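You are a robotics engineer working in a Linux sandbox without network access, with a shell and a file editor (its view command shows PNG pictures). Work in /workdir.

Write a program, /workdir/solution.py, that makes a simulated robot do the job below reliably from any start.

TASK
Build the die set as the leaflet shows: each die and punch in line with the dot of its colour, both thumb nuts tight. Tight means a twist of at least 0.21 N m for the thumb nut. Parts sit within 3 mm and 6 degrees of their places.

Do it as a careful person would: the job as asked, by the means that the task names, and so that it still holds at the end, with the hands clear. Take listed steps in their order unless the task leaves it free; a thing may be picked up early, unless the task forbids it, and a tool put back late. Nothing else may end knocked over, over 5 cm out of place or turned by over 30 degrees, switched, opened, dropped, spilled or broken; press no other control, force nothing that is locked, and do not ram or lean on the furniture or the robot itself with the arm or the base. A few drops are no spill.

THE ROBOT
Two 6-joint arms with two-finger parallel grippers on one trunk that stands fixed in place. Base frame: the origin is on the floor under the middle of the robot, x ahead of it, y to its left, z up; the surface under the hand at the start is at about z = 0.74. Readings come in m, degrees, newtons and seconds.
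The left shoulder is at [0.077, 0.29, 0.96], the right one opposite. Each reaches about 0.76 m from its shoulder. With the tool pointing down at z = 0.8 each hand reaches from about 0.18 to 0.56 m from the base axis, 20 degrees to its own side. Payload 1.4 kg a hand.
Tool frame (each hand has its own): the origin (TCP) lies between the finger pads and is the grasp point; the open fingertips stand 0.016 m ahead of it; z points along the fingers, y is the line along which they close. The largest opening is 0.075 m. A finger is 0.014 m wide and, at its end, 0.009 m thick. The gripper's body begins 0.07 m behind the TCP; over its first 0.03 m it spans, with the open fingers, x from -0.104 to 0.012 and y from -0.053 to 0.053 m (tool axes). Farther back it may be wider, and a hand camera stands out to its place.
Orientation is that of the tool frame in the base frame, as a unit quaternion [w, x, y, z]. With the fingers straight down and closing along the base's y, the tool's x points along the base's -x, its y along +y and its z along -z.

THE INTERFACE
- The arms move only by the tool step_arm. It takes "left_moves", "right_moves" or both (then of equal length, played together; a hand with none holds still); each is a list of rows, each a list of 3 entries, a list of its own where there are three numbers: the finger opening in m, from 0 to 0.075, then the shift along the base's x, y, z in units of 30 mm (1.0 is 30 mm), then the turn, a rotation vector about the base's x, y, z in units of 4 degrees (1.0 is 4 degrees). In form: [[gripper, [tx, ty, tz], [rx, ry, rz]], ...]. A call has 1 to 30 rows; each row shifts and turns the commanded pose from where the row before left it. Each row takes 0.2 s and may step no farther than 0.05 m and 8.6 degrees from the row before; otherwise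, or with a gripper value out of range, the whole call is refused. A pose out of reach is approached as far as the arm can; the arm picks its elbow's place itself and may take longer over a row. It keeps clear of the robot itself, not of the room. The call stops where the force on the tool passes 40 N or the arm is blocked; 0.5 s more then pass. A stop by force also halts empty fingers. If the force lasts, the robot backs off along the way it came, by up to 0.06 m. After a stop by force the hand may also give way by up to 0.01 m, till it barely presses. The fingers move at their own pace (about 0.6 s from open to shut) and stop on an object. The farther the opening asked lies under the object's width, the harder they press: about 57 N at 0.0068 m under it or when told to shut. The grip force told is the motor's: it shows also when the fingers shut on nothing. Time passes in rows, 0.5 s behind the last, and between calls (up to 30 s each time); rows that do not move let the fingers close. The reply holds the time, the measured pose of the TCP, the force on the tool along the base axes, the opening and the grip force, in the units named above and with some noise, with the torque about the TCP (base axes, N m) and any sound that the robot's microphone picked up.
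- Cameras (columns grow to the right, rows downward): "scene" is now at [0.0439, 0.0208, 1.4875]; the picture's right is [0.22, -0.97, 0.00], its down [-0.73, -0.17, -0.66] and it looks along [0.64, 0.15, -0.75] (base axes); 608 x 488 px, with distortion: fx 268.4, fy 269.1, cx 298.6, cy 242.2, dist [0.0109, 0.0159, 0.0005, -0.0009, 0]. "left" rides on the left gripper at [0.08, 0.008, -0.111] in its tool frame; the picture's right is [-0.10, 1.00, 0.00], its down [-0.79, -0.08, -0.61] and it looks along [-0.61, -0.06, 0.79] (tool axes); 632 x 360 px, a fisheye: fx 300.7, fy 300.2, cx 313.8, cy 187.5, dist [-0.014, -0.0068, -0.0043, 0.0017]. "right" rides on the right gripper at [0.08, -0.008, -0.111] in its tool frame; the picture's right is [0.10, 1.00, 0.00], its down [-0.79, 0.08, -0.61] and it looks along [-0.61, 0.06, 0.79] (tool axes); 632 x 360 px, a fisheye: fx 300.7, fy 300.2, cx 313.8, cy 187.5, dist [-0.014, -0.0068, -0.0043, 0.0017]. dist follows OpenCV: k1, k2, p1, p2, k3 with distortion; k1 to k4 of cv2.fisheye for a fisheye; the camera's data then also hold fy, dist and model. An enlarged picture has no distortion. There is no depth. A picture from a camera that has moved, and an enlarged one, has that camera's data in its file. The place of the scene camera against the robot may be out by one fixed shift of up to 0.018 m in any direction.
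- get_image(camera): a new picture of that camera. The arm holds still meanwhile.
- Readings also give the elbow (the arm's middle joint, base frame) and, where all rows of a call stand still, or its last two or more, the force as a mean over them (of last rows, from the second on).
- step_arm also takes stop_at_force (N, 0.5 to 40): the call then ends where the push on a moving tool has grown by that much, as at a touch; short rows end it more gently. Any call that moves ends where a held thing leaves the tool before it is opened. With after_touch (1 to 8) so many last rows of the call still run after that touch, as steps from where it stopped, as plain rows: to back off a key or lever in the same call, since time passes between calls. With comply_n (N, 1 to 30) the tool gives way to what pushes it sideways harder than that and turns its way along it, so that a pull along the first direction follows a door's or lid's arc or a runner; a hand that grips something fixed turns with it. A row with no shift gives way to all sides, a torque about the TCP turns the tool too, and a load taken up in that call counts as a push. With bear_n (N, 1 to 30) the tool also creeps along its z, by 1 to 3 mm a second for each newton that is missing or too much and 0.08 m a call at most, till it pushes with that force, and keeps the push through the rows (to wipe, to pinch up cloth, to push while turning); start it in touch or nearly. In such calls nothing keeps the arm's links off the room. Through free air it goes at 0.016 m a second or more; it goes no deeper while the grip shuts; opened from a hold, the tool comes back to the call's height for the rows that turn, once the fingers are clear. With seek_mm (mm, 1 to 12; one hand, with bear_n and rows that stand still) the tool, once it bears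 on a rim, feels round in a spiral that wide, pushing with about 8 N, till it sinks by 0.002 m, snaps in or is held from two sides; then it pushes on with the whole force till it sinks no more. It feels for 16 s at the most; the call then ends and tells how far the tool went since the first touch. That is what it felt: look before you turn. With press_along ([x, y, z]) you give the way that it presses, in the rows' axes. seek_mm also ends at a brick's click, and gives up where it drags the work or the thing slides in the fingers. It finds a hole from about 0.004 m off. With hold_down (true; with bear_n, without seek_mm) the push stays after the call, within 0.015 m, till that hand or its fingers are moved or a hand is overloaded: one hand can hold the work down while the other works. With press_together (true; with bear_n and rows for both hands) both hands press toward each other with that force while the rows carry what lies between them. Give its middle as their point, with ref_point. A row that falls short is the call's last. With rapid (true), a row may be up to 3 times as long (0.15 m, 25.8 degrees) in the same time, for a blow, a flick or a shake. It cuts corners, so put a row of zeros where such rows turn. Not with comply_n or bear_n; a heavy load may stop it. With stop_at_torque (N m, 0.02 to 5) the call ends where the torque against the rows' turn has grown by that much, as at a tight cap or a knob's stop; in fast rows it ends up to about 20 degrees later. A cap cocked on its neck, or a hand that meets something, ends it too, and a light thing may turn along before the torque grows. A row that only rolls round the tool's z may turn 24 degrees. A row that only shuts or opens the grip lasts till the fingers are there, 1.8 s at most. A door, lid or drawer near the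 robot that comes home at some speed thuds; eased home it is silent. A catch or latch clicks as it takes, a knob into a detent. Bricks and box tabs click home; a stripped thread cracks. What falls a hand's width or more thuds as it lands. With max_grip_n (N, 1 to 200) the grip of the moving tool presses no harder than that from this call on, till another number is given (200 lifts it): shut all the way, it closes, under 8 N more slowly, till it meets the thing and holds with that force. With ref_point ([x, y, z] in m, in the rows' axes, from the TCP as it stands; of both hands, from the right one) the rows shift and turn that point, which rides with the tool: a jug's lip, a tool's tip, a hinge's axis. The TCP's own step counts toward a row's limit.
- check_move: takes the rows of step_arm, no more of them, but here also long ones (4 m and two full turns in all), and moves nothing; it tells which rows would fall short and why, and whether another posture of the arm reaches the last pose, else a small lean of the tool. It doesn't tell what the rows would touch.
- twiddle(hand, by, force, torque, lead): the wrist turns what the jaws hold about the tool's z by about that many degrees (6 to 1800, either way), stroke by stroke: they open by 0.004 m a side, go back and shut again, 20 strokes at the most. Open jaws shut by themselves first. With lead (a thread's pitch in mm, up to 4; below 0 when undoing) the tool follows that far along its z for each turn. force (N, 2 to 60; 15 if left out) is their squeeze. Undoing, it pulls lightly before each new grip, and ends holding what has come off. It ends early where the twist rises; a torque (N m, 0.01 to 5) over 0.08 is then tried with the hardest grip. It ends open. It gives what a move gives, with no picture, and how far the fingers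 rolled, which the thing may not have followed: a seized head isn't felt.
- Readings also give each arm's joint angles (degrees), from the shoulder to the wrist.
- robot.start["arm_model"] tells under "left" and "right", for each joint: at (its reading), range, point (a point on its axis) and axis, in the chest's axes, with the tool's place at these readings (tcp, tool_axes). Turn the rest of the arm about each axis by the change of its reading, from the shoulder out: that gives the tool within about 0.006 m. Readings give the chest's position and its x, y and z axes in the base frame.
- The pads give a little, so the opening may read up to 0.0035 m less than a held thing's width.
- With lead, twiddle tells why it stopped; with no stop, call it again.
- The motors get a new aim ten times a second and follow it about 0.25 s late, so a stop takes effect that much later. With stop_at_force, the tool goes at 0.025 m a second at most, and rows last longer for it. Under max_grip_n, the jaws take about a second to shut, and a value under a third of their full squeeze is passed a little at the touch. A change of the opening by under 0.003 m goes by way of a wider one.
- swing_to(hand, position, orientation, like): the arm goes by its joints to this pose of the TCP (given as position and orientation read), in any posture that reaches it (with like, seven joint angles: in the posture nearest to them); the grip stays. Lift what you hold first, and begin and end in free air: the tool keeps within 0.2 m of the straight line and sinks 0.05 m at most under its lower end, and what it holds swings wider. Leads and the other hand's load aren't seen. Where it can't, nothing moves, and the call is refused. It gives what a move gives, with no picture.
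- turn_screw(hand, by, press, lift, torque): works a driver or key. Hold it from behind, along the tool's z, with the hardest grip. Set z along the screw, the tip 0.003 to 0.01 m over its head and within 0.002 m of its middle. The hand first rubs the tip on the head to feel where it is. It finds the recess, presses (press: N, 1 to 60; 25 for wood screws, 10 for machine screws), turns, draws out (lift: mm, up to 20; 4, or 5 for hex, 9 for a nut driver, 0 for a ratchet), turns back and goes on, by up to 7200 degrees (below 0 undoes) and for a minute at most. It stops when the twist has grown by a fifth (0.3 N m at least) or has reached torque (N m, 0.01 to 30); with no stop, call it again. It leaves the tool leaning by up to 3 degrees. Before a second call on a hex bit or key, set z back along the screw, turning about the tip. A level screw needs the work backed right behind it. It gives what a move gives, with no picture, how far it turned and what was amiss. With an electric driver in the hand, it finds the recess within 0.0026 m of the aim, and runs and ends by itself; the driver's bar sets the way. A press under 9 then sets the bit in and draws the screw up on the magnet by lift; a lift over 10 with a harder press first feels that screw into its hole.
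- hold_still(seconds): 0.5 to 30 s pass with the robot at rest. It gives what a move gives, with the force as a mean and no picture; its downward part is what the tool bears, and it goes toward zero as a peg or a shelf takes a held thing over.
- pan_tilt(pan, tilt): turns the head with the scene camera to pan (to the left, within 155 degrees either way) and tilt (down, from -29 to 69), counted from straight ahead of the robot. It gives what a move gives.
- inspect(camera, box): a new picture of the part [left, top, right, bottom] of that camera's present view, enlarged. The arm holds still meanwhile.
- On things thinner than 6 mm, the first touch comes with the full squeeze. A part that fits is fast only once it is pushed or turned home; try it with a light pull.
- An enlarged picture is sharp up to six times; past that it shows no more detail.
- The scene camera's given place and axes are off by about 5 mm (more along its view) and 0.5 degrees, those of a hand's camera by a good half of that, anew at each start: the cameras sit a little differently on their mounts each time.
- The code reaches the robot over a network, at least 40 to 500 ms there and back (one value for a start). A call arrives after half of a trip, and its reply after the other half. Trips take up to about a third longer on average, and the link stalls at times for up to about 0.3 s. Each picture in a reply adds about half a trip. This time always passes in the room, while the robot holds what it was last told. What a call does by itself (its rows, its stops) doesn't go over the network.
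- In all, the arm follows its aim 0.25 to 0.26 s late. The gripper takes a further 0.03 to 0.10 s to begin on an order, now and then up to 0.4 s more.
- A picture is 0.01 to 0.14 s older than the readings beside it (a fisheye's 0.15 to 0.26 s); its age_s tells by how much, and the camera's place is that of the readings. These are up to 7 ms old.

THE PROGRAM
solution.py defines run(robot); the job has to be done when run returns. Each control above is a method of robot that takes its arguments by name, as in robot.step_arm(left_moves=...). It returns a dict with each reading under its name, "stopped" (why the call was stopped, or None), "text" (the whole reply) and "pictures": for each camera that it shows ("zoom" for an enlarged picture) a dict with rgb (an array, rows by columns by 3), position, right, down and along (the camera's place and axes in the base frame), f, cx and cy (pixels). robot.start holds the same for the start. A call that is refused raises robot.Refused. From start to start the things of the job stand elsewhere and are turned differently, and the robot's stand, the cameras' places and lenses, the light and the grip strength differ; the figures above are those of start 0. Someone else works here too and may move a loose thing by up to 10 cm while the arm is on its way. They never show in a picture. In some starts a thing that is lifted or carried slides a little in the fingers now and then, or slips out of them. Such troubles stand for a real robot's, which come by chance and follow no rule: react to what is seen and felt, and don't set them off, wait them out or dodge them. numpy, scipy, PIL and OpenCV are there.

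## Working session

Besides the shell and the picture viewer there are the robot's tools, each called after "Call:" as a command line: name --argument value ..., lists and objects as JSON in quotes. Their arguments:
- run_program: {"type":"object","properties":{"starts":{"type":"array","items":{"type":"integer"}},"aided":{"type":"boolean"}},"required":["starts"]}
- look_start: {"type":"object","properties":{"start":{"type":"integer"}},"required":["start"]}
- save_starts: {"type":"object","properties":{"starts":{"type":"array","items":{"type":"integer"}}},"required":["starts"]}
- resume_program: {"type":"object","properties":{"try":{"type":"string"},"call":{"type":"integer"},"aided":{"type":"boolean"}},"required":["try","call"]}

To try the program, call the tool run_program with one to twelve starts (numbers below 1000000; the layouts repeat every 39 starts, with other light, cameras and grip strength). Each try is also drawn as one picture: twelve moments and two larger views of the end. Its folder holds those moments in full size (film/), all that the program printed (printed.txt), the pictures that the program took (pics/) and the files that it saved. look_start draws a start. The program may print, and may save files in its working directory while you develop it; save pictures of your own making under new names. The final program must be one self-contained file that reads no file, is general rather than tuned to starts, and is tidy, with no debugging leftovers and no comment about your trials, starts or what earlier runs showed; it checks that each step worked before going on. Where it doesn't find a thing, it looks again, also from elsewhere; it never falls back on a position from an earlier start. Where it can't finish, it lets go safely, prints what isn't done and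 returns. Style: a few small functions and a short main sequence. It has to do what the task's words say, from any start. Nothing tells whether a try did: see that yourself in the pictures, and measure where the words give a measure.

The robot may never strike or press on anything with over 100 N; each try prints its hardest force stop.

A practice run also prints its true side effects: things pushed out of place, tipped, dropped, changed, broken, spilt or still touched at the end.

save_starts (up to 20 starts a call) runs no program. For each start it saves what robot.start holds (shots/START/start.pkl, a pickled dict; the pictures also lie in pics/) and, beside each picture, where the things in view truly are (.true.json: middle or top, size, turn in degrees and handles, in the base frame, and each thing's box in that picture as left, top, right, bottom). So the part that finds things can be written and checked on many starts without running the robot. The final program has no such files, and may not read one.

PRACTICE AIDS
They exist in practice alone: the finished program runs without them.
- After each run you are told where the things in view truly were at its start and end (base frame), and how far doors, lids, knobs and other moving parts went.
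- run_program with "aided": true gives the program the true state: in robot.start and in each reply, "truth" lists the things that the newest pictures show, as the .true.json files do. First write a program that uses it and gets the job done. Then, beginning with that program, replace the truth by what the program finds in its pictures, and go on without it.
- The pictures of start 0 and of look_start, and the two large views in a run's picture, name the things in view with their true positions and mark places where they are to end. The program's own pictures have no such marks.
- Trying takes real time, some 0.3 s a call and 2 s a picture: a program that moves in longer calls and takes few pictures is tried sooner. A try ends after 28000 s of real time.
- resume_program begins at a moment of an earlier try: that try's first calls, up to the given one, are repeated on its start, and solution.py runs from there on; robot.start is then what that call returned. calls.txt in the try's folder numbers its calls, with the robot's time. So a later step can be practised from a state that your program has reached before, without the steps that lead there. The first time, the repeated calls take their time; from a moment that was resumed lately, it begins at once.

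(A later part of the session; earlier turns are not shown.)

```bash
cd /workdir && ls && wc -l src/*
```

```text
build.py
bundle.py
c1.py
c2.py
cmd.py
core.py
dev.py
devlib.py
dv.py
fake.py
fk.sh
fk_hook.py
g1.py
g2.py
g3.py
hit.py
j1.py
j10.py
j2.py
j3.py
j4.py
j5.py
j6.py
j7.py
j8.py
j9.py
k1.py
k2.py
kin.py
l1.py
lg.sh
mont.py
p1.py
p2.py
p3.py
pics
rd.sh
runs
s1.py
s2.py
shots
sm.sh
solution.py
src
start0
sub.py
t1.py
t2.py
t3.py
t9.py
t_base.py
t_case.py
t_die.py
t_drop.py
t_far.py
t_flip.py
t_hard.py
t_load.py
t_mask.py
t_moved.py
t_nut.py
t_p13.py
t_plan.py
t_plate.py
t_punch.py
t_rest.py
t_slide.py
t_survey.py
t_tmp.py
t_way.py
t_why.py
tmp
top.py
tp.sh
tr.py
vlib.py
x1.py
x10.py
x11.py
x12.py
x13.py
x2.py
x3.py
x3h.py
x4.py
x5.py
x6.py
x7.py
x8.py
x9.py
xlib.py
   172 src/10_geometry.py
   165 src/20_shapes.py
   147 src/30_belief.py
   251 src/40_vision.py
   253 src/50_world.py
   326 src/60_arm.py
   255 src/70_plan.py
   377 src/80_job.py
    89 src/85_nuts.py
    37 src/90_main.py
  2072 total
```

```bash
cd /workdir && cat src/70_plan* && cat src/90_main*
```

```text
# ---------------------------------------------------------------- choosing grasps

DOWN = turn(Y, np.pi)
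SPINS, FLIPS = turn(Z, np.arange(0, 360, 10) * DEG), turn(Z, np.array([0, np.pi]))
TILTS = np.array([-45, -30, -20, -10, 0, 10, 20, 28, 35, 42, 48, 54]) * DEG
TIP_HEIGHT = {"die": 14.5, "punch": 53, "spacer": 5, "spring": 18, "nut": 7}
HOVER, PICK_GAP, RELEASE_GAP = 30 * MM, 12 * MM, 7 * MM
PINCH = np.array([0, 0, 12]) * MM
SWINGS = shift(*PINCH) @ turn(Y, np.array([-2.5, 2.5]) * DEG) @ shift(*-PINCH)  # how far a hold may differ from the plan

# A place for a part, in a frame: it meets its hole or pin `entry` above the pose, and may be let go `drop` above it.
Goal = namedtuple("Goal", "frame pose entry drop")
Move = namedtuple("Move", "cost arm grasp goal")
NO_MOVE = Move(np.inf, None, None, None)


def is_round(thing):
    return not is_flat(thing)


def grip_width(thing, holds=np.eye(4)):
    """The opening that fits the thing; a plate needs more if the tool poses in its frame lie askew."""
    width, skew = np.ptp(thing.shape.solids[0].corners[:, Y]), np.abs(holds[..., X, Y]).max(initial=0)
    return width / np.cos(15 * DEG) if is_round(thing) else (width + 14 * MM * skew) / np.sqrt(1 - skew ** 2)


def symmetries(thing, step):
    return turn(Z, np.arange(0, 360, step if is_round(thing) else 180) * DEG)


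def placed(goal):
    return (goal.frame.pose if goal.frame else np.eye(4)) @ goal.pose


def tilted(tilts):
    """The tool tilted about its closing line, with the lowest corners of its pads level with the origin."""
    corner = 6.5 * MM * np.clip(tilts / (45 * DEG), -1, 1)
    raised = shift(z=(6.5 * MM - np.abs(corner)) * np.abs(np.sin(tilts)))
    return raised @ turn(Y, -tilts) @ DOWN @ shift(0.5 * MM - corner, 0, -16.5 * MM)


def grid(*ranges):
    return np.array(list(product(*ranges)), float).T


def plate_grasps(thing, effort):
    tilts, rolls, offsets, skews = grid(*[
        ((-30, -20, -10, 0, 10, 20, 35), (0, -7, 7), (0, -15, 15, -28, 28), [0]),
        (range(-48, 55, 6), range(-20, 21, 4), range(-72, 73, 9), [0]),
        (range(-48, 55, 6), range(-12, 13, 4), range(-27, 28, 9), (-33, -26, 26, 33))][effort])
    middle = thing.shape.height / 2
    poses = (shift(offsets * MM, 0, middle) @ turn(Z, skews * DEG) @ turn(X, rolls * DEG)
             @ shift(z=min(2 * MM - middle, -3.5 * MM)) @ tilted(tilts * DEG))
    return FLIPS @ poses[:, None], (tilts / 30) ** 2 + (rolls / 5) ** 2 + (offsets / 22) ** 2 + np.abs(skews) / 3


def squared(holds):
    """Tool poses in a plate's frame, once the closing pads have turned the plate square to them."""
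    pinch = shift(*carry(holds, PINCH[None])[..., 0, :].T)
    return pinch @ turn(Z, np.arctan(holds[..., X, Y] / holds[..., Y, Y])) @ inv(pinch) @ holds


def upright_grasps(thing, effort):
    tilts, rolls, offsets = (grid(range(-57, 64, 3), range(-24, 25, 6), [0]) if effort else
                             grid(TILTS / DEG, [0], (0, -3.5, 3.5) if thing.kind == "die" else [0]))
    head, slant = thing.shape.drums[0], np.abs(np.sin(rolls * DEG))
    tips = np.minimum(TIP_HEIGHT[thing.kind] + 25 * slant, head.top - 3.5 - head.radius * slant)
    poses = (turn(Z, (tilts + rolls) % 10 * DEG) @ shift(offsets * MM, 0, tips * MM) @ turn(X, rolls * DEG)
             @ tilted(tilts * DEG))
    return SPINS @ poses[:, None], (tilts / 28) ** 2 + (rolls / 7) ** 2 + np.abs(offsets) * (0.4 + (tilts / 14) ** 2)


def grasps(thing, pose, effort):
    """Tool poses in the thing's frame, each with its variants by symmetry, and their costs; odder ones with effort."""
    if is_flat(thing):
        return plate_grasps(thing, effort)
    if lean(pose) < 30 * DEG:
        return upright_grasps(thing, effort)
    tools, costs = tilted(TILTS), (TILTS / (28 * DEG)) ** 2
    head = carry(pose, thing.shape.solids[0].corners)
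    foot = shift(*head.mean(0)[:2], max(head[:, Z].min() + 2.5 * MM, head.mean(0)[Z] - 7 * MM))
    if lean(pose) > 150 * DEG:
        return inv(pose) @ foot @ SPINS @ tools[:, None], costs
    along = np.arctan2(pose[Y, Z], pose[X, Z]) + np.array([0, np.pi])
    return (inv(pose) @ foot @ turn(Z, along)[:, None] @ tools).reshape(-1, 1, 4, 4), np.tile(costs, 2)


def strain(arm, tools, lift):
    """How near the arm comes to its limits, at these tool poses and the lift above them."""
    worst = 0
    for poses in (tools, up(lift, tools)):
        q = arm.tool.rough_joints(poses)
        spare = np.minimum(q - JOINT_RANGE[:, 0], JOINT_RANGE[:, 1] - q)
        cost = (np.array([4, 4, 12, 4, 4, 4]) * DEG / np.maximum(spare, 1e-6)).sum(-1)
        worst = np.maximum(worst, np.where((spare > 2 * DEG).all(-1), cost, np.inf))
    return worst


def pose_costs(arm, tools, lift, opening, solids, margin=1.2 * MM):
    """The strain, and how near the solids come to the gripper and to its camera's line of sight."""
    costs = strain(arm, tools, lift)
    if solids is None:
        return np.where(carry(tools, PALM.corners)[..., Z].min(-1) > BENCH_Z + margin, costs, np.inf)
    balls, sight = hand_cloud(round(opening / MM)), np.linspace(arm.camera.local[:3, 3], [14 * MM, 0, -6 * MM], 20)
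    some = np.vstack([balls[::12], balls[-12:]])
    for height, cloud, weight in ((0, some, 0), (lift, some, 0), (0, balls, 1)):
        rest = np.isfinite(costs)
        gaps = arm.gaps(up(height, tools[rest]), cloud, solids)
        crowding = (4 * MM / np.maximum(gaps, 1e-6) - 0.16).sum(1)
        costs[rest] += np.where(gaps.min(1) > margin, weight * crowding, np.inf)
    rest = np.isfinite(costs)
    sight_gaps = clearances(carry(tools[rest], sight), np.zeros(len(sight)), solids, 6 * MM).min(1)
    costs[rest] += np.where(sight_gaps > -2 * MM, (6 - sight_gaps / MM) ** 2 / 8, np.inf)
    return costs


def lift_for(world, thing, pose):
    """How far a thing is raised when it is picked: out of its hole, or off its pillar."""
    if thing.kind in ("die", "punch"):
        return max(HOVER, (thing.shape.drums[0].foot + 15) * MM)
    return max(HOVER, (BENCH_Z + (STUD_TOP + 12) * MM - pose[Z, 3]) * is_over(world.base, pose[:3, 3]))


def release_costs(arm, thing, holds, goal, solids, variants, margin):
    """For tool poses in the thing's frame: the cost of each variant at the goal, and the height to let go at."""
    tools = placed(goal) @ variants @ holds[:, None]
    costs, heights = np.full(tools.shape[:2], np.inf), np.zeros(tools.shape[:2])
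    for height in np.linspace(0, goal.drop, 4 if goal.drop and solids else 1):
        rest = costs > 6
        new = pose_costs(arm, up(height, tools[rest]), goal.entry + 15 * MM - height,
                         grip_width(thing, holds) + RELEASE_GAP, solids, margin) + 4 * height / max(goal.drop, MM)
        heights[rest] = np.where(new < costs[rest], height, heights[rest])
        costs[rest] = np.minimum(costs[rest], new)
    return costs, heights


class Picks:
    """The ways to pick a thing from a pose with one arm."""

    def __init__(self, arm, thing, pose, solids, effort=0):
        self.arm, self.thing, self.solids, self.untried = arm, thing, solids, {}
        if arm.held is thing and pose is None:
            self.holds, self.costs = arm.tool.seen_from(thing)[0][None], np.zeros(1)
            return
        pose = up(max(BENCH_Z - carry(pose, thing.shape.corners)[:, Z].min(), 0), pose)
        variants, own = grasps(thing, pose, effort)
        lift, opening = lift_for(arm.world, thing, pose), grip_width(thing, variants) + PICK_GAP
        variety = np.random.default_rng(thing.mishaps).exponential(min(thing.mishaps, 3), len(own))
        costs = pose_costs(arm, pose @ variants, lift, opening, solids) + (own + variety)[:, None]
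        order = [i for i in np.argsort(costs.min(1))[:24] if np.isfinite(costs[i].min())]
        self.holds, self.costs = variants[order, costs[order].argmin(1)], costs[order].min(1)
        if solids:
            self.untried = dict(enumerate(up(lift, pose @ self.holds)))

    def way_cost(self, number):
        """What the narrowness of the way to a grasp adds to its cost."""
        probe = copy(self.arm)
        probe.held, probe.opening = None, grip_width(self.thing, self.holds[number]) + PICK_GAP
        rungs = probe.way_out(probe.tool.rough_joints(self.untried.pop(number)), self.solids)
        room = probe.eased(rungs, self.solids)[1].min()
        return (6 * MM / room) ** 2 if room > 1.5 * MM else np.inf

    def best(self, extras=0, goal=None):
        """The cheapest move, with these extra costs for the grasps."""
        while np.isfinite(costs := self.costs + extras).any():
            number = costs.argmin()
            if number not in self.untried:
                return Move(costs[number], self.arm, self.holds[number], goal)
            self.costs[number] += self.way_cost(number)
        return NO_MOVE

    def to(self, goal, solids):
        if not np.isfinite(self.costs).any():
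            return NO_MOVE
        holds = squared(self.holds) if is_flat(self.thing) else self.holds
        variants = symmetries(self.thing, 5 if goal.frame and solids else 10)
        costs = release_costs(self.arm, self.thing, holds, goal, solids, variants, 2 * MM)[0].min(1)
        if goal.entry:
            highest = up(goal.entry + 15 * MM, placed(goal)) @ variants @ holds[:, None]
            brittle = np.any([np.isinf(strain(self.arm, highest @ swing, 0)).all(1) for swing in SWINGS], axis=0)
            costs += (lean(DOWN @ holds) / (22 * DEG)) ** 2 + 8 * brittle
            costs[np.abs(holds[:, Z, Y]) > np.sin(10 * DEG)] = np.inf
        return self.best(costs, goal)


def cheapest(moves):
    return min(moves, key=lambda move: move.cost)


def rest_attitudes(thing):
    """How a thing may be set down. Near the bench the hand cannot turn it by a full quarter; it falls the last bit."""
    if is_flat(thing):
        return turn(Z, np.arange(0, 180, 45) * DEG)
    upright, lying, overturned = ([78], [90], [102]) if thing.kind == "punch" else ([0], [0, 12, 90], [102])
    leans = (upright, lying, overturned)[round(lean(thing.pose) / (90 * DEG))]
    return [turn(Z, yaw * DEG) @ turn(Y, angle * DEG) for angle in leans for yaw in range(0, 360 if angle else 1, 60)]


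def rest_stops(world, thing):
    """Free places on the bench, or a plate's on the rack, where the thing can be set down to be picked anew."""
    spots = carry(world.bench.pose, grid(*(np.arange(-half, half, 30 * MM) for half in world.bench_half), [0]).T)
    spots = spots[world.on_bench(spots, 45 * MM)]
    places = [(shift(*spots.T) @ on_floor(thing.shape, attitude, 0), []) for attitude in rest_attitudes(thing)]
    if is_flat(thing) and world.rack.found:
        places.append((world.rack.pose @ shift(0, np.arange(-72, 73, 12) * MM, RAIL_TOP * MM), world.rack.shape.solids))
    for poses, props in places:
        others = [(solid, pose) for solid, pose in world.solids(thing) if solid not in [STAND, *FURNITURE, *props]]
        points, room = carry(poses, thing.shape.skin[::3]), (20 if is_flat(thing) else 30) * MM
        free = clearances(points, np.zeros(points.shape[1]), others, room).min(1) >= room
        free &= world.on_bench(points, 20 * MM).all(1) & (norm(poses[:, :3, 3] - thing.pose[:3, 3], axis=1) > 30 * MM)
        yield from (Goal(None, pose, 0.0, (7.5 if is_flat(thing) else 3 * (lean(pose) > 0)) * MM) for pose in poses[free])


def free_seats(world, thing):
    """The holder's empty holes, for a die or a punch."""
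    taken = [other.pose[:2, 3] for other in world.things() if other is not thing and is_round(other)]
    for x, y in HOLDER_SEATS if thing.kind in world.seat_rows and world.holder.found else ():
        depth = thing.shape.drums[0].foot * MM
        seat = Goal(world.holder, shift(x * MM, y * MM, HOLDER_TOP * MM - depth), depth, 4 * MM)
        if y * world.seat_rows[thing.kind] > 0 and all(norm(placed(seat)[:2, 3] - at) > 20 * MM for at in taken):
            yield seat


def best_stop(picks, goal, best=NO_MOVE):
    """The move to the stop from which it is easiest to get to the goal, unless the given move is better."""
    def by_way_of(stop, solids):
        first = cheapest(pick.to(stop, solids) for pick in picks)
        if first.cost == np.inf or not goal:
            return first
        second = cheapest(Picks(arm, thing, placed(stop), solids).to(goal, solids) for arm in world.arms)
        return first._replace(cost=first.cost + min(second.cost, 40 + 10 * lean(stop.pose)) + 1)

    thing, world = picks[0].thing, picks[0].arm.world
    rng, middle = np.random.default_rng(thing.mishaps), (thing.pose[:3, 3] + world.base.pose[:3, 3]) / 2
    spots = sorted(rest_stops(world, thing), key=lambda stop: rng.random() * norm(stop.pose[:3, 3] - middle) ** 2)
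    stops = [*free_seats(world, thing), *spots[:70]]
    hopes = sorted((by_way_of(stop, None) for stop in stops), key=lambda move: move.cost)
    for count, hope in enumerate(hopes):
        if hope.cost < best.cost and count < 2 + best.cost / 4:
            best = cheapest([best, by_way_of(hope.goal, picks[0].solids)])
    return best


def next_move(world, thing, goal):
    """The move that takes the thing to its goal, or to a stop on the way there."""
    solids, picks = world.solids(thing), []
    for effort, enough in enumerate((6, 20, np.inf) if is_flat(thing) else (6, np.inf)):
        picks += [Picks(arm, thing, thing.pose, solids, effort) for arm in world.arms]
        if any(pick.best().cost < enough for pick in picks):
            direct = cheapest(pick.to(goal, solids) for pick in picks)
            best = direct if direct.cost < 11 else best_stop(picks, goal, direct)
            if best.cost < np.inf:
                return best
    raise Trouble(f"the {thing} cannot be reached")


# ---------------------------------------------------------------- the job

def assemble(robot, world, dots):
    for thing, goal in steps(world, dots):
        install(robot, world, thing, goal)
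    first, second = world.parts("nut")
    tighten(robot, world, first, to_the_end=False)  # one nut alone would rock the top plate over the punches' heads
    tighten(robot, world, second)
    tighten(robot, world, first)


def stand_clear(world):
    """Sets down what a hand still holds, and takes both hands away from the work."""
    for arm in world.arms:
        for action in (free_hand, Arm.park):
            try:
                action(arm)
            except (Trouble, arm.robot.Refused) as trouble:
                print(trouble)


def run(robot):
    world = World()
    world.arms = [Arm(robot, world, name) for name in SIDES]
    try:
        dots = survey(robot, world)
        for arm in world.arms[::-1]:
            get_bearings(arm)
        assemble(robot, world, dots)
    except (Trouble, robot.Refused) as trouble:
        print(f"Stopped: {trouble}.")
    stand_clear(world)
    undone = ([f"fitting the {thing}" for thing in world.kit[2:] if not thing.fitted]
              + [f"tightening the {nut}" for nut in world.parts("nut") if not nut.tight])
    print("Not done: " + ", ".join(undone) + "." if undone else "The die set is built, and both nuts are tight.")
```

```bash
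cd /workdir && cat src/80_job*
```

```text
# ---------------------------------------------------------------- looking

def corners_of(*things):
    return np.vstack([carry(thing.pose, thing.shape.corners) for thing in things])


def scene_picture(robot, area):
    size = np.array(robot.start["pictures"]["scene"]["rgb"].shape[1::-1]) - 1
    area = np.clip(area, 0, np.tile(size, 2)).round().astype(int).tolist()
    return robot.inspect(camera="scene", box=area)["pictures"]["zoom"]


def bench_view(robot, world):
    """A sharp view of the whole bench, taken with both arms out of the way."""
    for arm in world.arms:
        arm.park()
    lens, (depth, length), pictures = robot.start["pictures"]["scene"], world.bench_half / MM, []
    for start in np.arange(-2, 2) * length / 2:
        part = box((-depth, depth), (start - 15, start + length / 2 + 15), (0, 50)).corners
        rays = carry(inv(world.head.pose) @ world.bench.pose, part)
        pixels = [lens["cx"], lens["cy"]] + lens["f"] * rays[:, :2] / rays[:, 2:]
        pictures.append(scene_picture(robot, np.r_[pixels.min(0), pixels.max(0)]))
    return mosaic(pictures, world.head)


def scan_bench(robot, world):
    """Finds the bench and all that is on it; returns the dots' places by colour."""
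    picture = scene_picture(robot, [0, 0, 1e4, 1e4])
    world.head.put(None, camera_pose(picture), sigmas(10, 0.5))
    world.set_bench(as_view(picture, world.head))
    view = bench_view(robot, world)
    world.find_leaflet(view)
    for thing in world.kit:
        world.search(view, thing)
    world.find_rack(view)
    if not (world.base.found and world.holder.found):
        raise Trouble("the base or the holder is not in sight")
    return world.read_dots(view)


def survey(robot, world):
    for arm in world.arms:
        arm.see_fingers()
        arm.park()
    for pan, tilt in ((12, 55), (24, 50), (0, 60), (12, 45)):
        robot.pan_tilt(pan=pan, tilt=tilt)
        with survived():
            return scan_bench(robot, world)
    raise Trouble("the kit is not found")


def take_turn(arm):
    for other in arm.world.arms:
        if other is not arm:
            other.park()


def go_to_best(arm, poses, costs=0):
    """Travels to the one of these tool poses that is easiest and has most room."""
    room = arm.room(arm.tool.rough_joints(poses), arm.world.solids(arm.held))
    arm.travel(arm.joints_to(poses[(costs + np.minimum(strain(arm, poses, 0), 99) - room / (2 * MM)).argmin()]))


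def overlook(arm, spot, height, tilt=10, spin=0):
    """Takes the hand to where its camera looks down on the spot; the height is in mm, the angles in degrees."""
    shoulder = SHOULDER[:2] * [1, arm.side]
    azimuth, radius = np.arctan2(*(spot[:2] - shoulder)[::-1]), min(norm(spot[:2] - shoulder) - 30 * MM, 0.43)
    pose = (shift(*shoulder, BENCH_Z + height * MM) @ turn(Z, azimuth) @ shift(radius)
            @ turn(Z, spin * DEG * (radius < 0.43)) @ turn(Y, -tilt * DEG) @ DOWN)
    backs, ups = grid(np.arange(6) * 20 * MM, np.arange(3) * 20 * MM)
    take_turn(arm)
    go_to_best(arm, shift(-backs, 0, ups) @ pose, (backs + ups) / (20 * MM))


def look(arm, thing):
    """Corrects the belief by a picture of the thing, and by the plates and blocks that it shows."""
    world, view = arm.world, arm.view(corners_of(thing))
    slack = np.diag(sigmas(2, 2) if is_plate(thing) else sigmas([2, 2, 0], 0))
    loose = thing.parent is None and thing not in (world.base, world.holder)
    seen = any(world.observe(view, thing, slack * wider) for wider in ((1, 3) if loose else (0,)))
    for other in world.things():
        if other is not thing and is_flat(other):
            world.observe(view, other)
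    return seen


def get_bearings(arm):
    """Calibrates an arm by looking at the base and the holder from high above."""
    base, holder = arm.world.base, arm.world.holder
    for thing, *stance in ((base, 230), (holder, 200), (base, 190, 0, 50), (base, 190, 20, -50)):
        with survived():
            overlook(arm, thing.pose[:3, 3], *stance)
            look(arm, thing)


def hand_views(world):
    """Wide views from the hands, over the base, the holder and along the bench."""
    along = carry(world.bench.pose, grid([0], np.linspace(-0.7, 0.7, 4) * world.bench_half[1], [0]).T)
    for spot in [world.base.pose[:3, 3], world.holder.pose[:3, 3], *along]:
        for arm in sorted(world.arms, key=lambda arm: -arm.side * spot[Y])[:1 + (abs(spot[Y]) < 0.15)]:
            with survived():
                overlook(arm, spot, 210, 0)
            yield arm.view(spot[None], least=360)


def take_stock(robot, world, wanted):
    """Finds anew all that is not yet fitted; the wanted thing is looked for from elsewhere too."""
    def find(view, thing):
        return (thing.found and world.observe(view, thing, np.diag(sigmas([4, 4, 0], [0, 0, 3])))
                or world.search(view, thing))

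    view = bench_view(robot, world)
    seen = [thing for thing in world.kit
            if not thing.fitted and (thing is wanted and world.search(view, thing) or find(view, thing))]
    doubted = wanted not in seen or wanted.mishaps % 3 == 2
    if doubted and not any(find(view, wanted) for view in hand_views(world)) and wanted not in seen:
        wanted.found = False
        raise Trouble(f"the {wanted} is nowhere to be seen")


# ---------------------------------------------------------------- picking and placing

STEEL = 73e3  # N per cubic metre
ASIDES = np.array([(0, 0), (0, 0), (1.5, 0), (-1.5, 0), (0, 1.5), (0, -1.5)]) * MM


def approach(arm, target, thing):
    """Travels to the pose that target() gives; where that is a narrow place, looks at the thing before going in."""
    rungs = arm.way_out(arm.joints_to(target()), arm.world.solids(arm.held))
    if len(rungs) > 4:
        arm.travel(rungs[-1])
        look(arm, thing)
    arm.travel(arm.joints_to(target()))


def grips(arm, thing):
    return -4.5 * MM < arm.width - grip_width(thing) < 2.5 * MM


def pick(arm, thing, grasp):
    lift = lift_for(arm.world, thing, thing.pose)
    take_turn(arm)
    arm.opening = grip_width(thing, grasp) + PICK_GAP
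    approach(arm, lambda: up(lift, thing.pose @ grasp), thing)
    for height, within in ((14 * MM, 3 * MM), (0, 2 * MM)):
        if not look(arm, thing):
            raise Trouble(f"the {thing} is not where it was")
        arm.settle(up((arm.tool.pose - thing.pose @ grasp)[Z, 3], thing.pose @ grasp), within, 5 * MM)
        arm.slide(up(height, thing.pose @ grasp))
    look(arm, thing)
    arm.settle(thing.pose @ grasp, 1 * MM, 1 * MM, tries=3)
    arm.grip(0.0)
    if not grips(arm, thing):
        raise Trouble(f"the grip on the {thing} failed")
    take_hold(arm, thing)
    arm.rise(lift)
    if not see_hold(arm, arm.view(corners_of(thing), 130)):
        raise Trouble(f"the {thing} is not seen in the hand")


def take_hold(arm, thing):
    """Lets the thing ride on the hand, centred between the pads."""
    thing.hand_to(arm.tool)
    roll, skew = abs(thing.local[Y, Z]) / DEG, abs(thing.local[Y, X]) / DEG * is_flat(thing)
    if is_flat(thing):
        thing.local = inv(squared(inv(thing.local)))
        arm.tool.load = STEEL * thing.shape.solids[0].hull.volume, thing.local[:3, 3]
    lengthwise = np.r_[thing.local[:3, X] * skew / 3 * MM, 0, 0, 0]
    thing.loosen(np.c_[thing.slack(sigmas([0.5, 2.5, 0.5], [2.5 + roll, 2 + skew / 12, 2.5]), PINCH), lengthwise])
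    middle = [(x, 0, z) for x in ((-0.05, 0.05) if is_flat(thing) else (0,)) for z in (0, thing.shape.height)]
    thing.pin(arm.tool, middle, Y, 0.0, 0.3 * MM + thing.shape.height * max(roll + skew / 4 - 3, 0) * DEG / 3)
    arm.held = thing


def see_hold(arm, view, may_swing=True):
    """Sees how the thing sits in the fingers, where it may have slid; tells whether it is there."""
    sinking = np.r_[arm.tool.pose[Z, :3] * [2.5, 0, 2.5] * MM, 0, 0, 0]
    slack = np.c_[arm.held.slack(sigmas([0.7, 0.2, 0.7], [0.5, 8 * may_swing, 0.5]), PINCH), sinking]
    return any(arm.world.observe(view, arm.held, slack * wider) for wider in (1, 3))


def plan_release(arm, goal):
    """The variant of the goal pose that suits the true hold best, and the height to let go at."""
    thing = arm.held
    hold, variants = arm.tool.seen_from(thing)[0], symmetries(thing, 2)
    for drop in (goal.drop, goal.drop + 3 * MM):
        (costs,), (heights,) = release_costs(arm, thing, hold[None], goal._replace(drop=drop), arm.world.solids(thing),
                                             variants, 0.3 * MM)
        if costs.min() < np.inf:
            return goal._replace(pose=goal.pose @ variants[costs.argmin()]), heights[costs.argmin()]
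    raise Trouble(f"the {thing} cannot be put down as it is held")


def tool_for(arm, goal, height):
    return up(height, placed(goal)) @ arm.tool.seen_from(arm.held)[0]


def height_over(thing, goal):
    """How far the thing, or a plate's higher end, is above the goal."""
    feet = np.outer(PILLARS, [MM * is_flat(thing), 0, 0])
    return (carry(thing.pose, feet) - carry(placed(goal), feet))[:, Z].max()


def look_at_work(arm, goal):
    """Sees how the thing is held and where it is to go. Over the bare bench, the hold need not be seen."""
    thing, world = arm.held, arm.world
    view = arm.view(corners_of(thing, *[goal.frame] * bool(goal.frame)))
    guided = is_round(thing) and height_over(thing, goal) < goal.entry - 28 * MM
    if not see_hold(arm, view, not guided) and goal.frame:
        raise Trouble(f"the {thing} is not seen in the hand")
    return [other for other in world.things() if other is not thing and is_flat(other) and world.observe(view, other)]


def bring_over(arm, goal):
    """Carries the thing over its goal and makes sure of the place; from the side, if the thing itself hides it."""
    def over(aside=0.0):
        return tool_for(arm, goal, goal.entry + 18 * MM) @ shift(0, aside)

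    approach(arm, over, goal.frame or arm.held)
    if not look_at_work(arm, goal) and goal.frame:
        go_to_best(arm, over(np.array([-35, 35]) * MM))
        if not look_at_work(arm, goal):
            raise Trouble(f"the {goal.frame} is not where it was")
        arm.travel(arm.joints_to(over()))


def line_up(arm, goal, height):
    foot = arm.held.seen_from(arm.tool)[0][:3, 3]
    arm.settle(tool_for(arm, goal, height), 1 * MM, 1.5 * MM, foot, tries=3)
    look_at_work(arm, goal)
    arm.settle(tool_for(arm, goal, height), 0.7 * MM, 2 * MM, foot)


def work_down(arm, goal, release):
    """Lowers the held thing by stages, stirring it where it catches; returns the height at which it ends."""
    height, step, stuck = height_over(arm.held, goal), 10 * MM, 0
    while height > release + 1.5 * MM and stuck < 3:
        stage = max(release - 0.5 * MM, height - step)
        arm.slide(tool_for(arm, goal, stage), 5 * MM, free=False)
        if stuck:
            arm.stir((0.5 + 1.5 * stuck) * MM)
        look_at_work(arm, goal)
        height = height_over(arm.held, goal)
        stuck = stuck + 1 if height > stage + 2 * MM else 0
        step = 6 * MM if stuck else 18 * MM
    return height


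def lower(arm, goal, release):
    """Brings the held thing down to where it is let go; if it will not go, backs off and tries a little aside."""
    height = goal.entry
    for aside in ASIDES:
        aim = goal._replace(pose=shift(*aside) @ goal.pose)
        line_up(arm, aim, height + 4 * MM)
        height = work_down(arm, aim, release)
        if height < release + 3 * MM or not goal.frame:
            return
    raise Trouble(f"the {arm.held} does not go in")


def put(arm, goal):
    thing, world = arm.held, arm.world
    goal, release = plan_release(arm, goal)
    bring_over(arm, goal)
    try:
        lower(arm, goal, release)
    except Trouble:
        arm.rise(max(goal.entry + 15 * MM - height_over(thing, goal), 0))
        raise
    if is_flat(thing):
        pose, arm.tool.load = arm.tool.pose, NO_LOAD
        arm.slide(pose, free=False)
    arm.grip(max(grip_width(thing), arm.width + 1 * MM) + RELEASE_GAP)
    arm.held = None
    if goal.frame:
        thing.put(goal.frame, goal.pose, sigmas([0.5, 0.5, 0.3], 0.5))
    else:
        thing.hand_to(None)
        topple = abs(np.sin(2 * lean(goal.pose)))
        thing.loosen(np.diag(sigmas(1.5 + 6 * topple, 2 + 20 * topple)))
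    arm.rise(max(25 * MM, goal.entry - release))
    view = arm.view(corners_of(thing, *[goal.frame] * bool(goal.frame)))
    if goal.frame:
        world.observe(view, goal.frame)
    if not world.observe(view, thing, np.diag(sigmas([1.5, 1.5, 2 + release / MM / 2], 4))):
        raise Trouble(f"the {thing} is not where it was put")


def is_at(thing, goal):
    """Whether the thing is at its goal; a nut may be lower on its thread."""
    pose = inv(placed(goal)) @ thing.pose
    if thing.kind == "nut":
        pose[Z, 3] = max(pose[Z, 3], 0)
    return thing.found and norm(pose[:3, 3]) < 2.5 * MM and lean(pose) < 5 * DEG


def let_go(arm):
    """Opens the hand and takes it up and out of the work."""
    if arm.held:
        arm.held.hand_to(None)
        arm.held.found, arm.held, arm.tool.load = False, None, NO_LOAD
    if arm.opening < arm.width + 1 * MM:
        arm.grip(min(arm.width + RELEASE_GAP, FULL_OPENING))
    arm.retreat()


def set_aside(arm, goal):
    """Puts down what the hand still grips, where it is easy to get from there to the goal."""
    arm.grip(0.0)
    if grips(arm, arm.held):
        arm.retreat()
        move = best_stop([Picks(arm, arm.held, None, arm.world.solids(arm.held))], goal)
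        if not move.goal:
            raise Trouble(f"there is no place for the {arm.held}")
        put(arm, move.goal)


def free_hand(arm, goal=None):
    for _ in range(2):
        with survived():
            if arm.held:
                set_aside(arm, goal)
    let_go(arm)


def recover(robot, world, thing):
    """Frees the hands and looks at everything anew; if mishaps go on, calibrates the arms anew too."""
    for arm in world.arms:
        free_hand(arm, thing.goal)
    for arm in world.arms if thing.mishaps % 4 == 3 else ():
        world.belief.fade(arm.tool.offset, np.ones(6), np.full(6, 1 * DEG))
        get_bearings(arm)
    take_stock(robot, world, thing)


def install(robot, world, thing, goal, in_order=True):
    """Brings the thing to its goal; after a mishap, starts afresh from a new look at the bench."""
    thing.goal, thing.fitted = goal, False
    for _ in range(9):
        try:
            if not (in_order and thing.found):
                recover(robot, world, thing)
            if not is_at(thing, goal):
                move = next_move(world, thing, goal)
                pick(move.arm, thing, move.grasp)
                put(move.arm, move.goal)
            in_order, thing.fitted = True, is_at(thing, goal)
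            if thing.fitted:
                return
        except Trouble as trouble:
            print(trouble)
            in_order, thing.mishaps = False, thing.mishaps + 1
    raise Trouble(f"the {thing} is not in its place")


def steps(world, dots):
    """The leaflet's steps: each thing with its goal."""
    def goal(x, z, entry, drop, frame=world.base):
        return Goal(frame, shift(x * MM, 0, z * MM), entry * MM, drop * MM)

    punch_plate = world.parts("punch plate")[0]
    for colour, x in sorted(dots.items(), key=lambda dot: abs(dot[1])):
        yield world.parts("die", colour)[0], goal(x, 12, 12, 3)
    for spacer, x in zip(world.parts("spacer"), PILLARS):
        yield spacer, goal(x, 24, 104, 45)
    yield world.parts("stripper plate")[0], goal(0, 40, 88, 30)
    for spring, x in zip(world.parts("spring"), PILLARS):
        yield spring, goal(x, 48, 80, 20)
    yield punch_plate, goal(0, 80, 48, 6)
    way = np.sign(punch_plate.seen_from(world.base)[0][X, X])
    for colour, x in dots.items():
        yield world.parts("punch", colour)[0], goal(way * x, -41, 51, 27, punch_plate)
    yield world.parts("top plate")[0], goal(0, 100, 28, 3)
    for nut, x in zip(world.parts("nut"), PILLARS):
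        yield nut, goal(x, 119.5, 8.5, 3)
```

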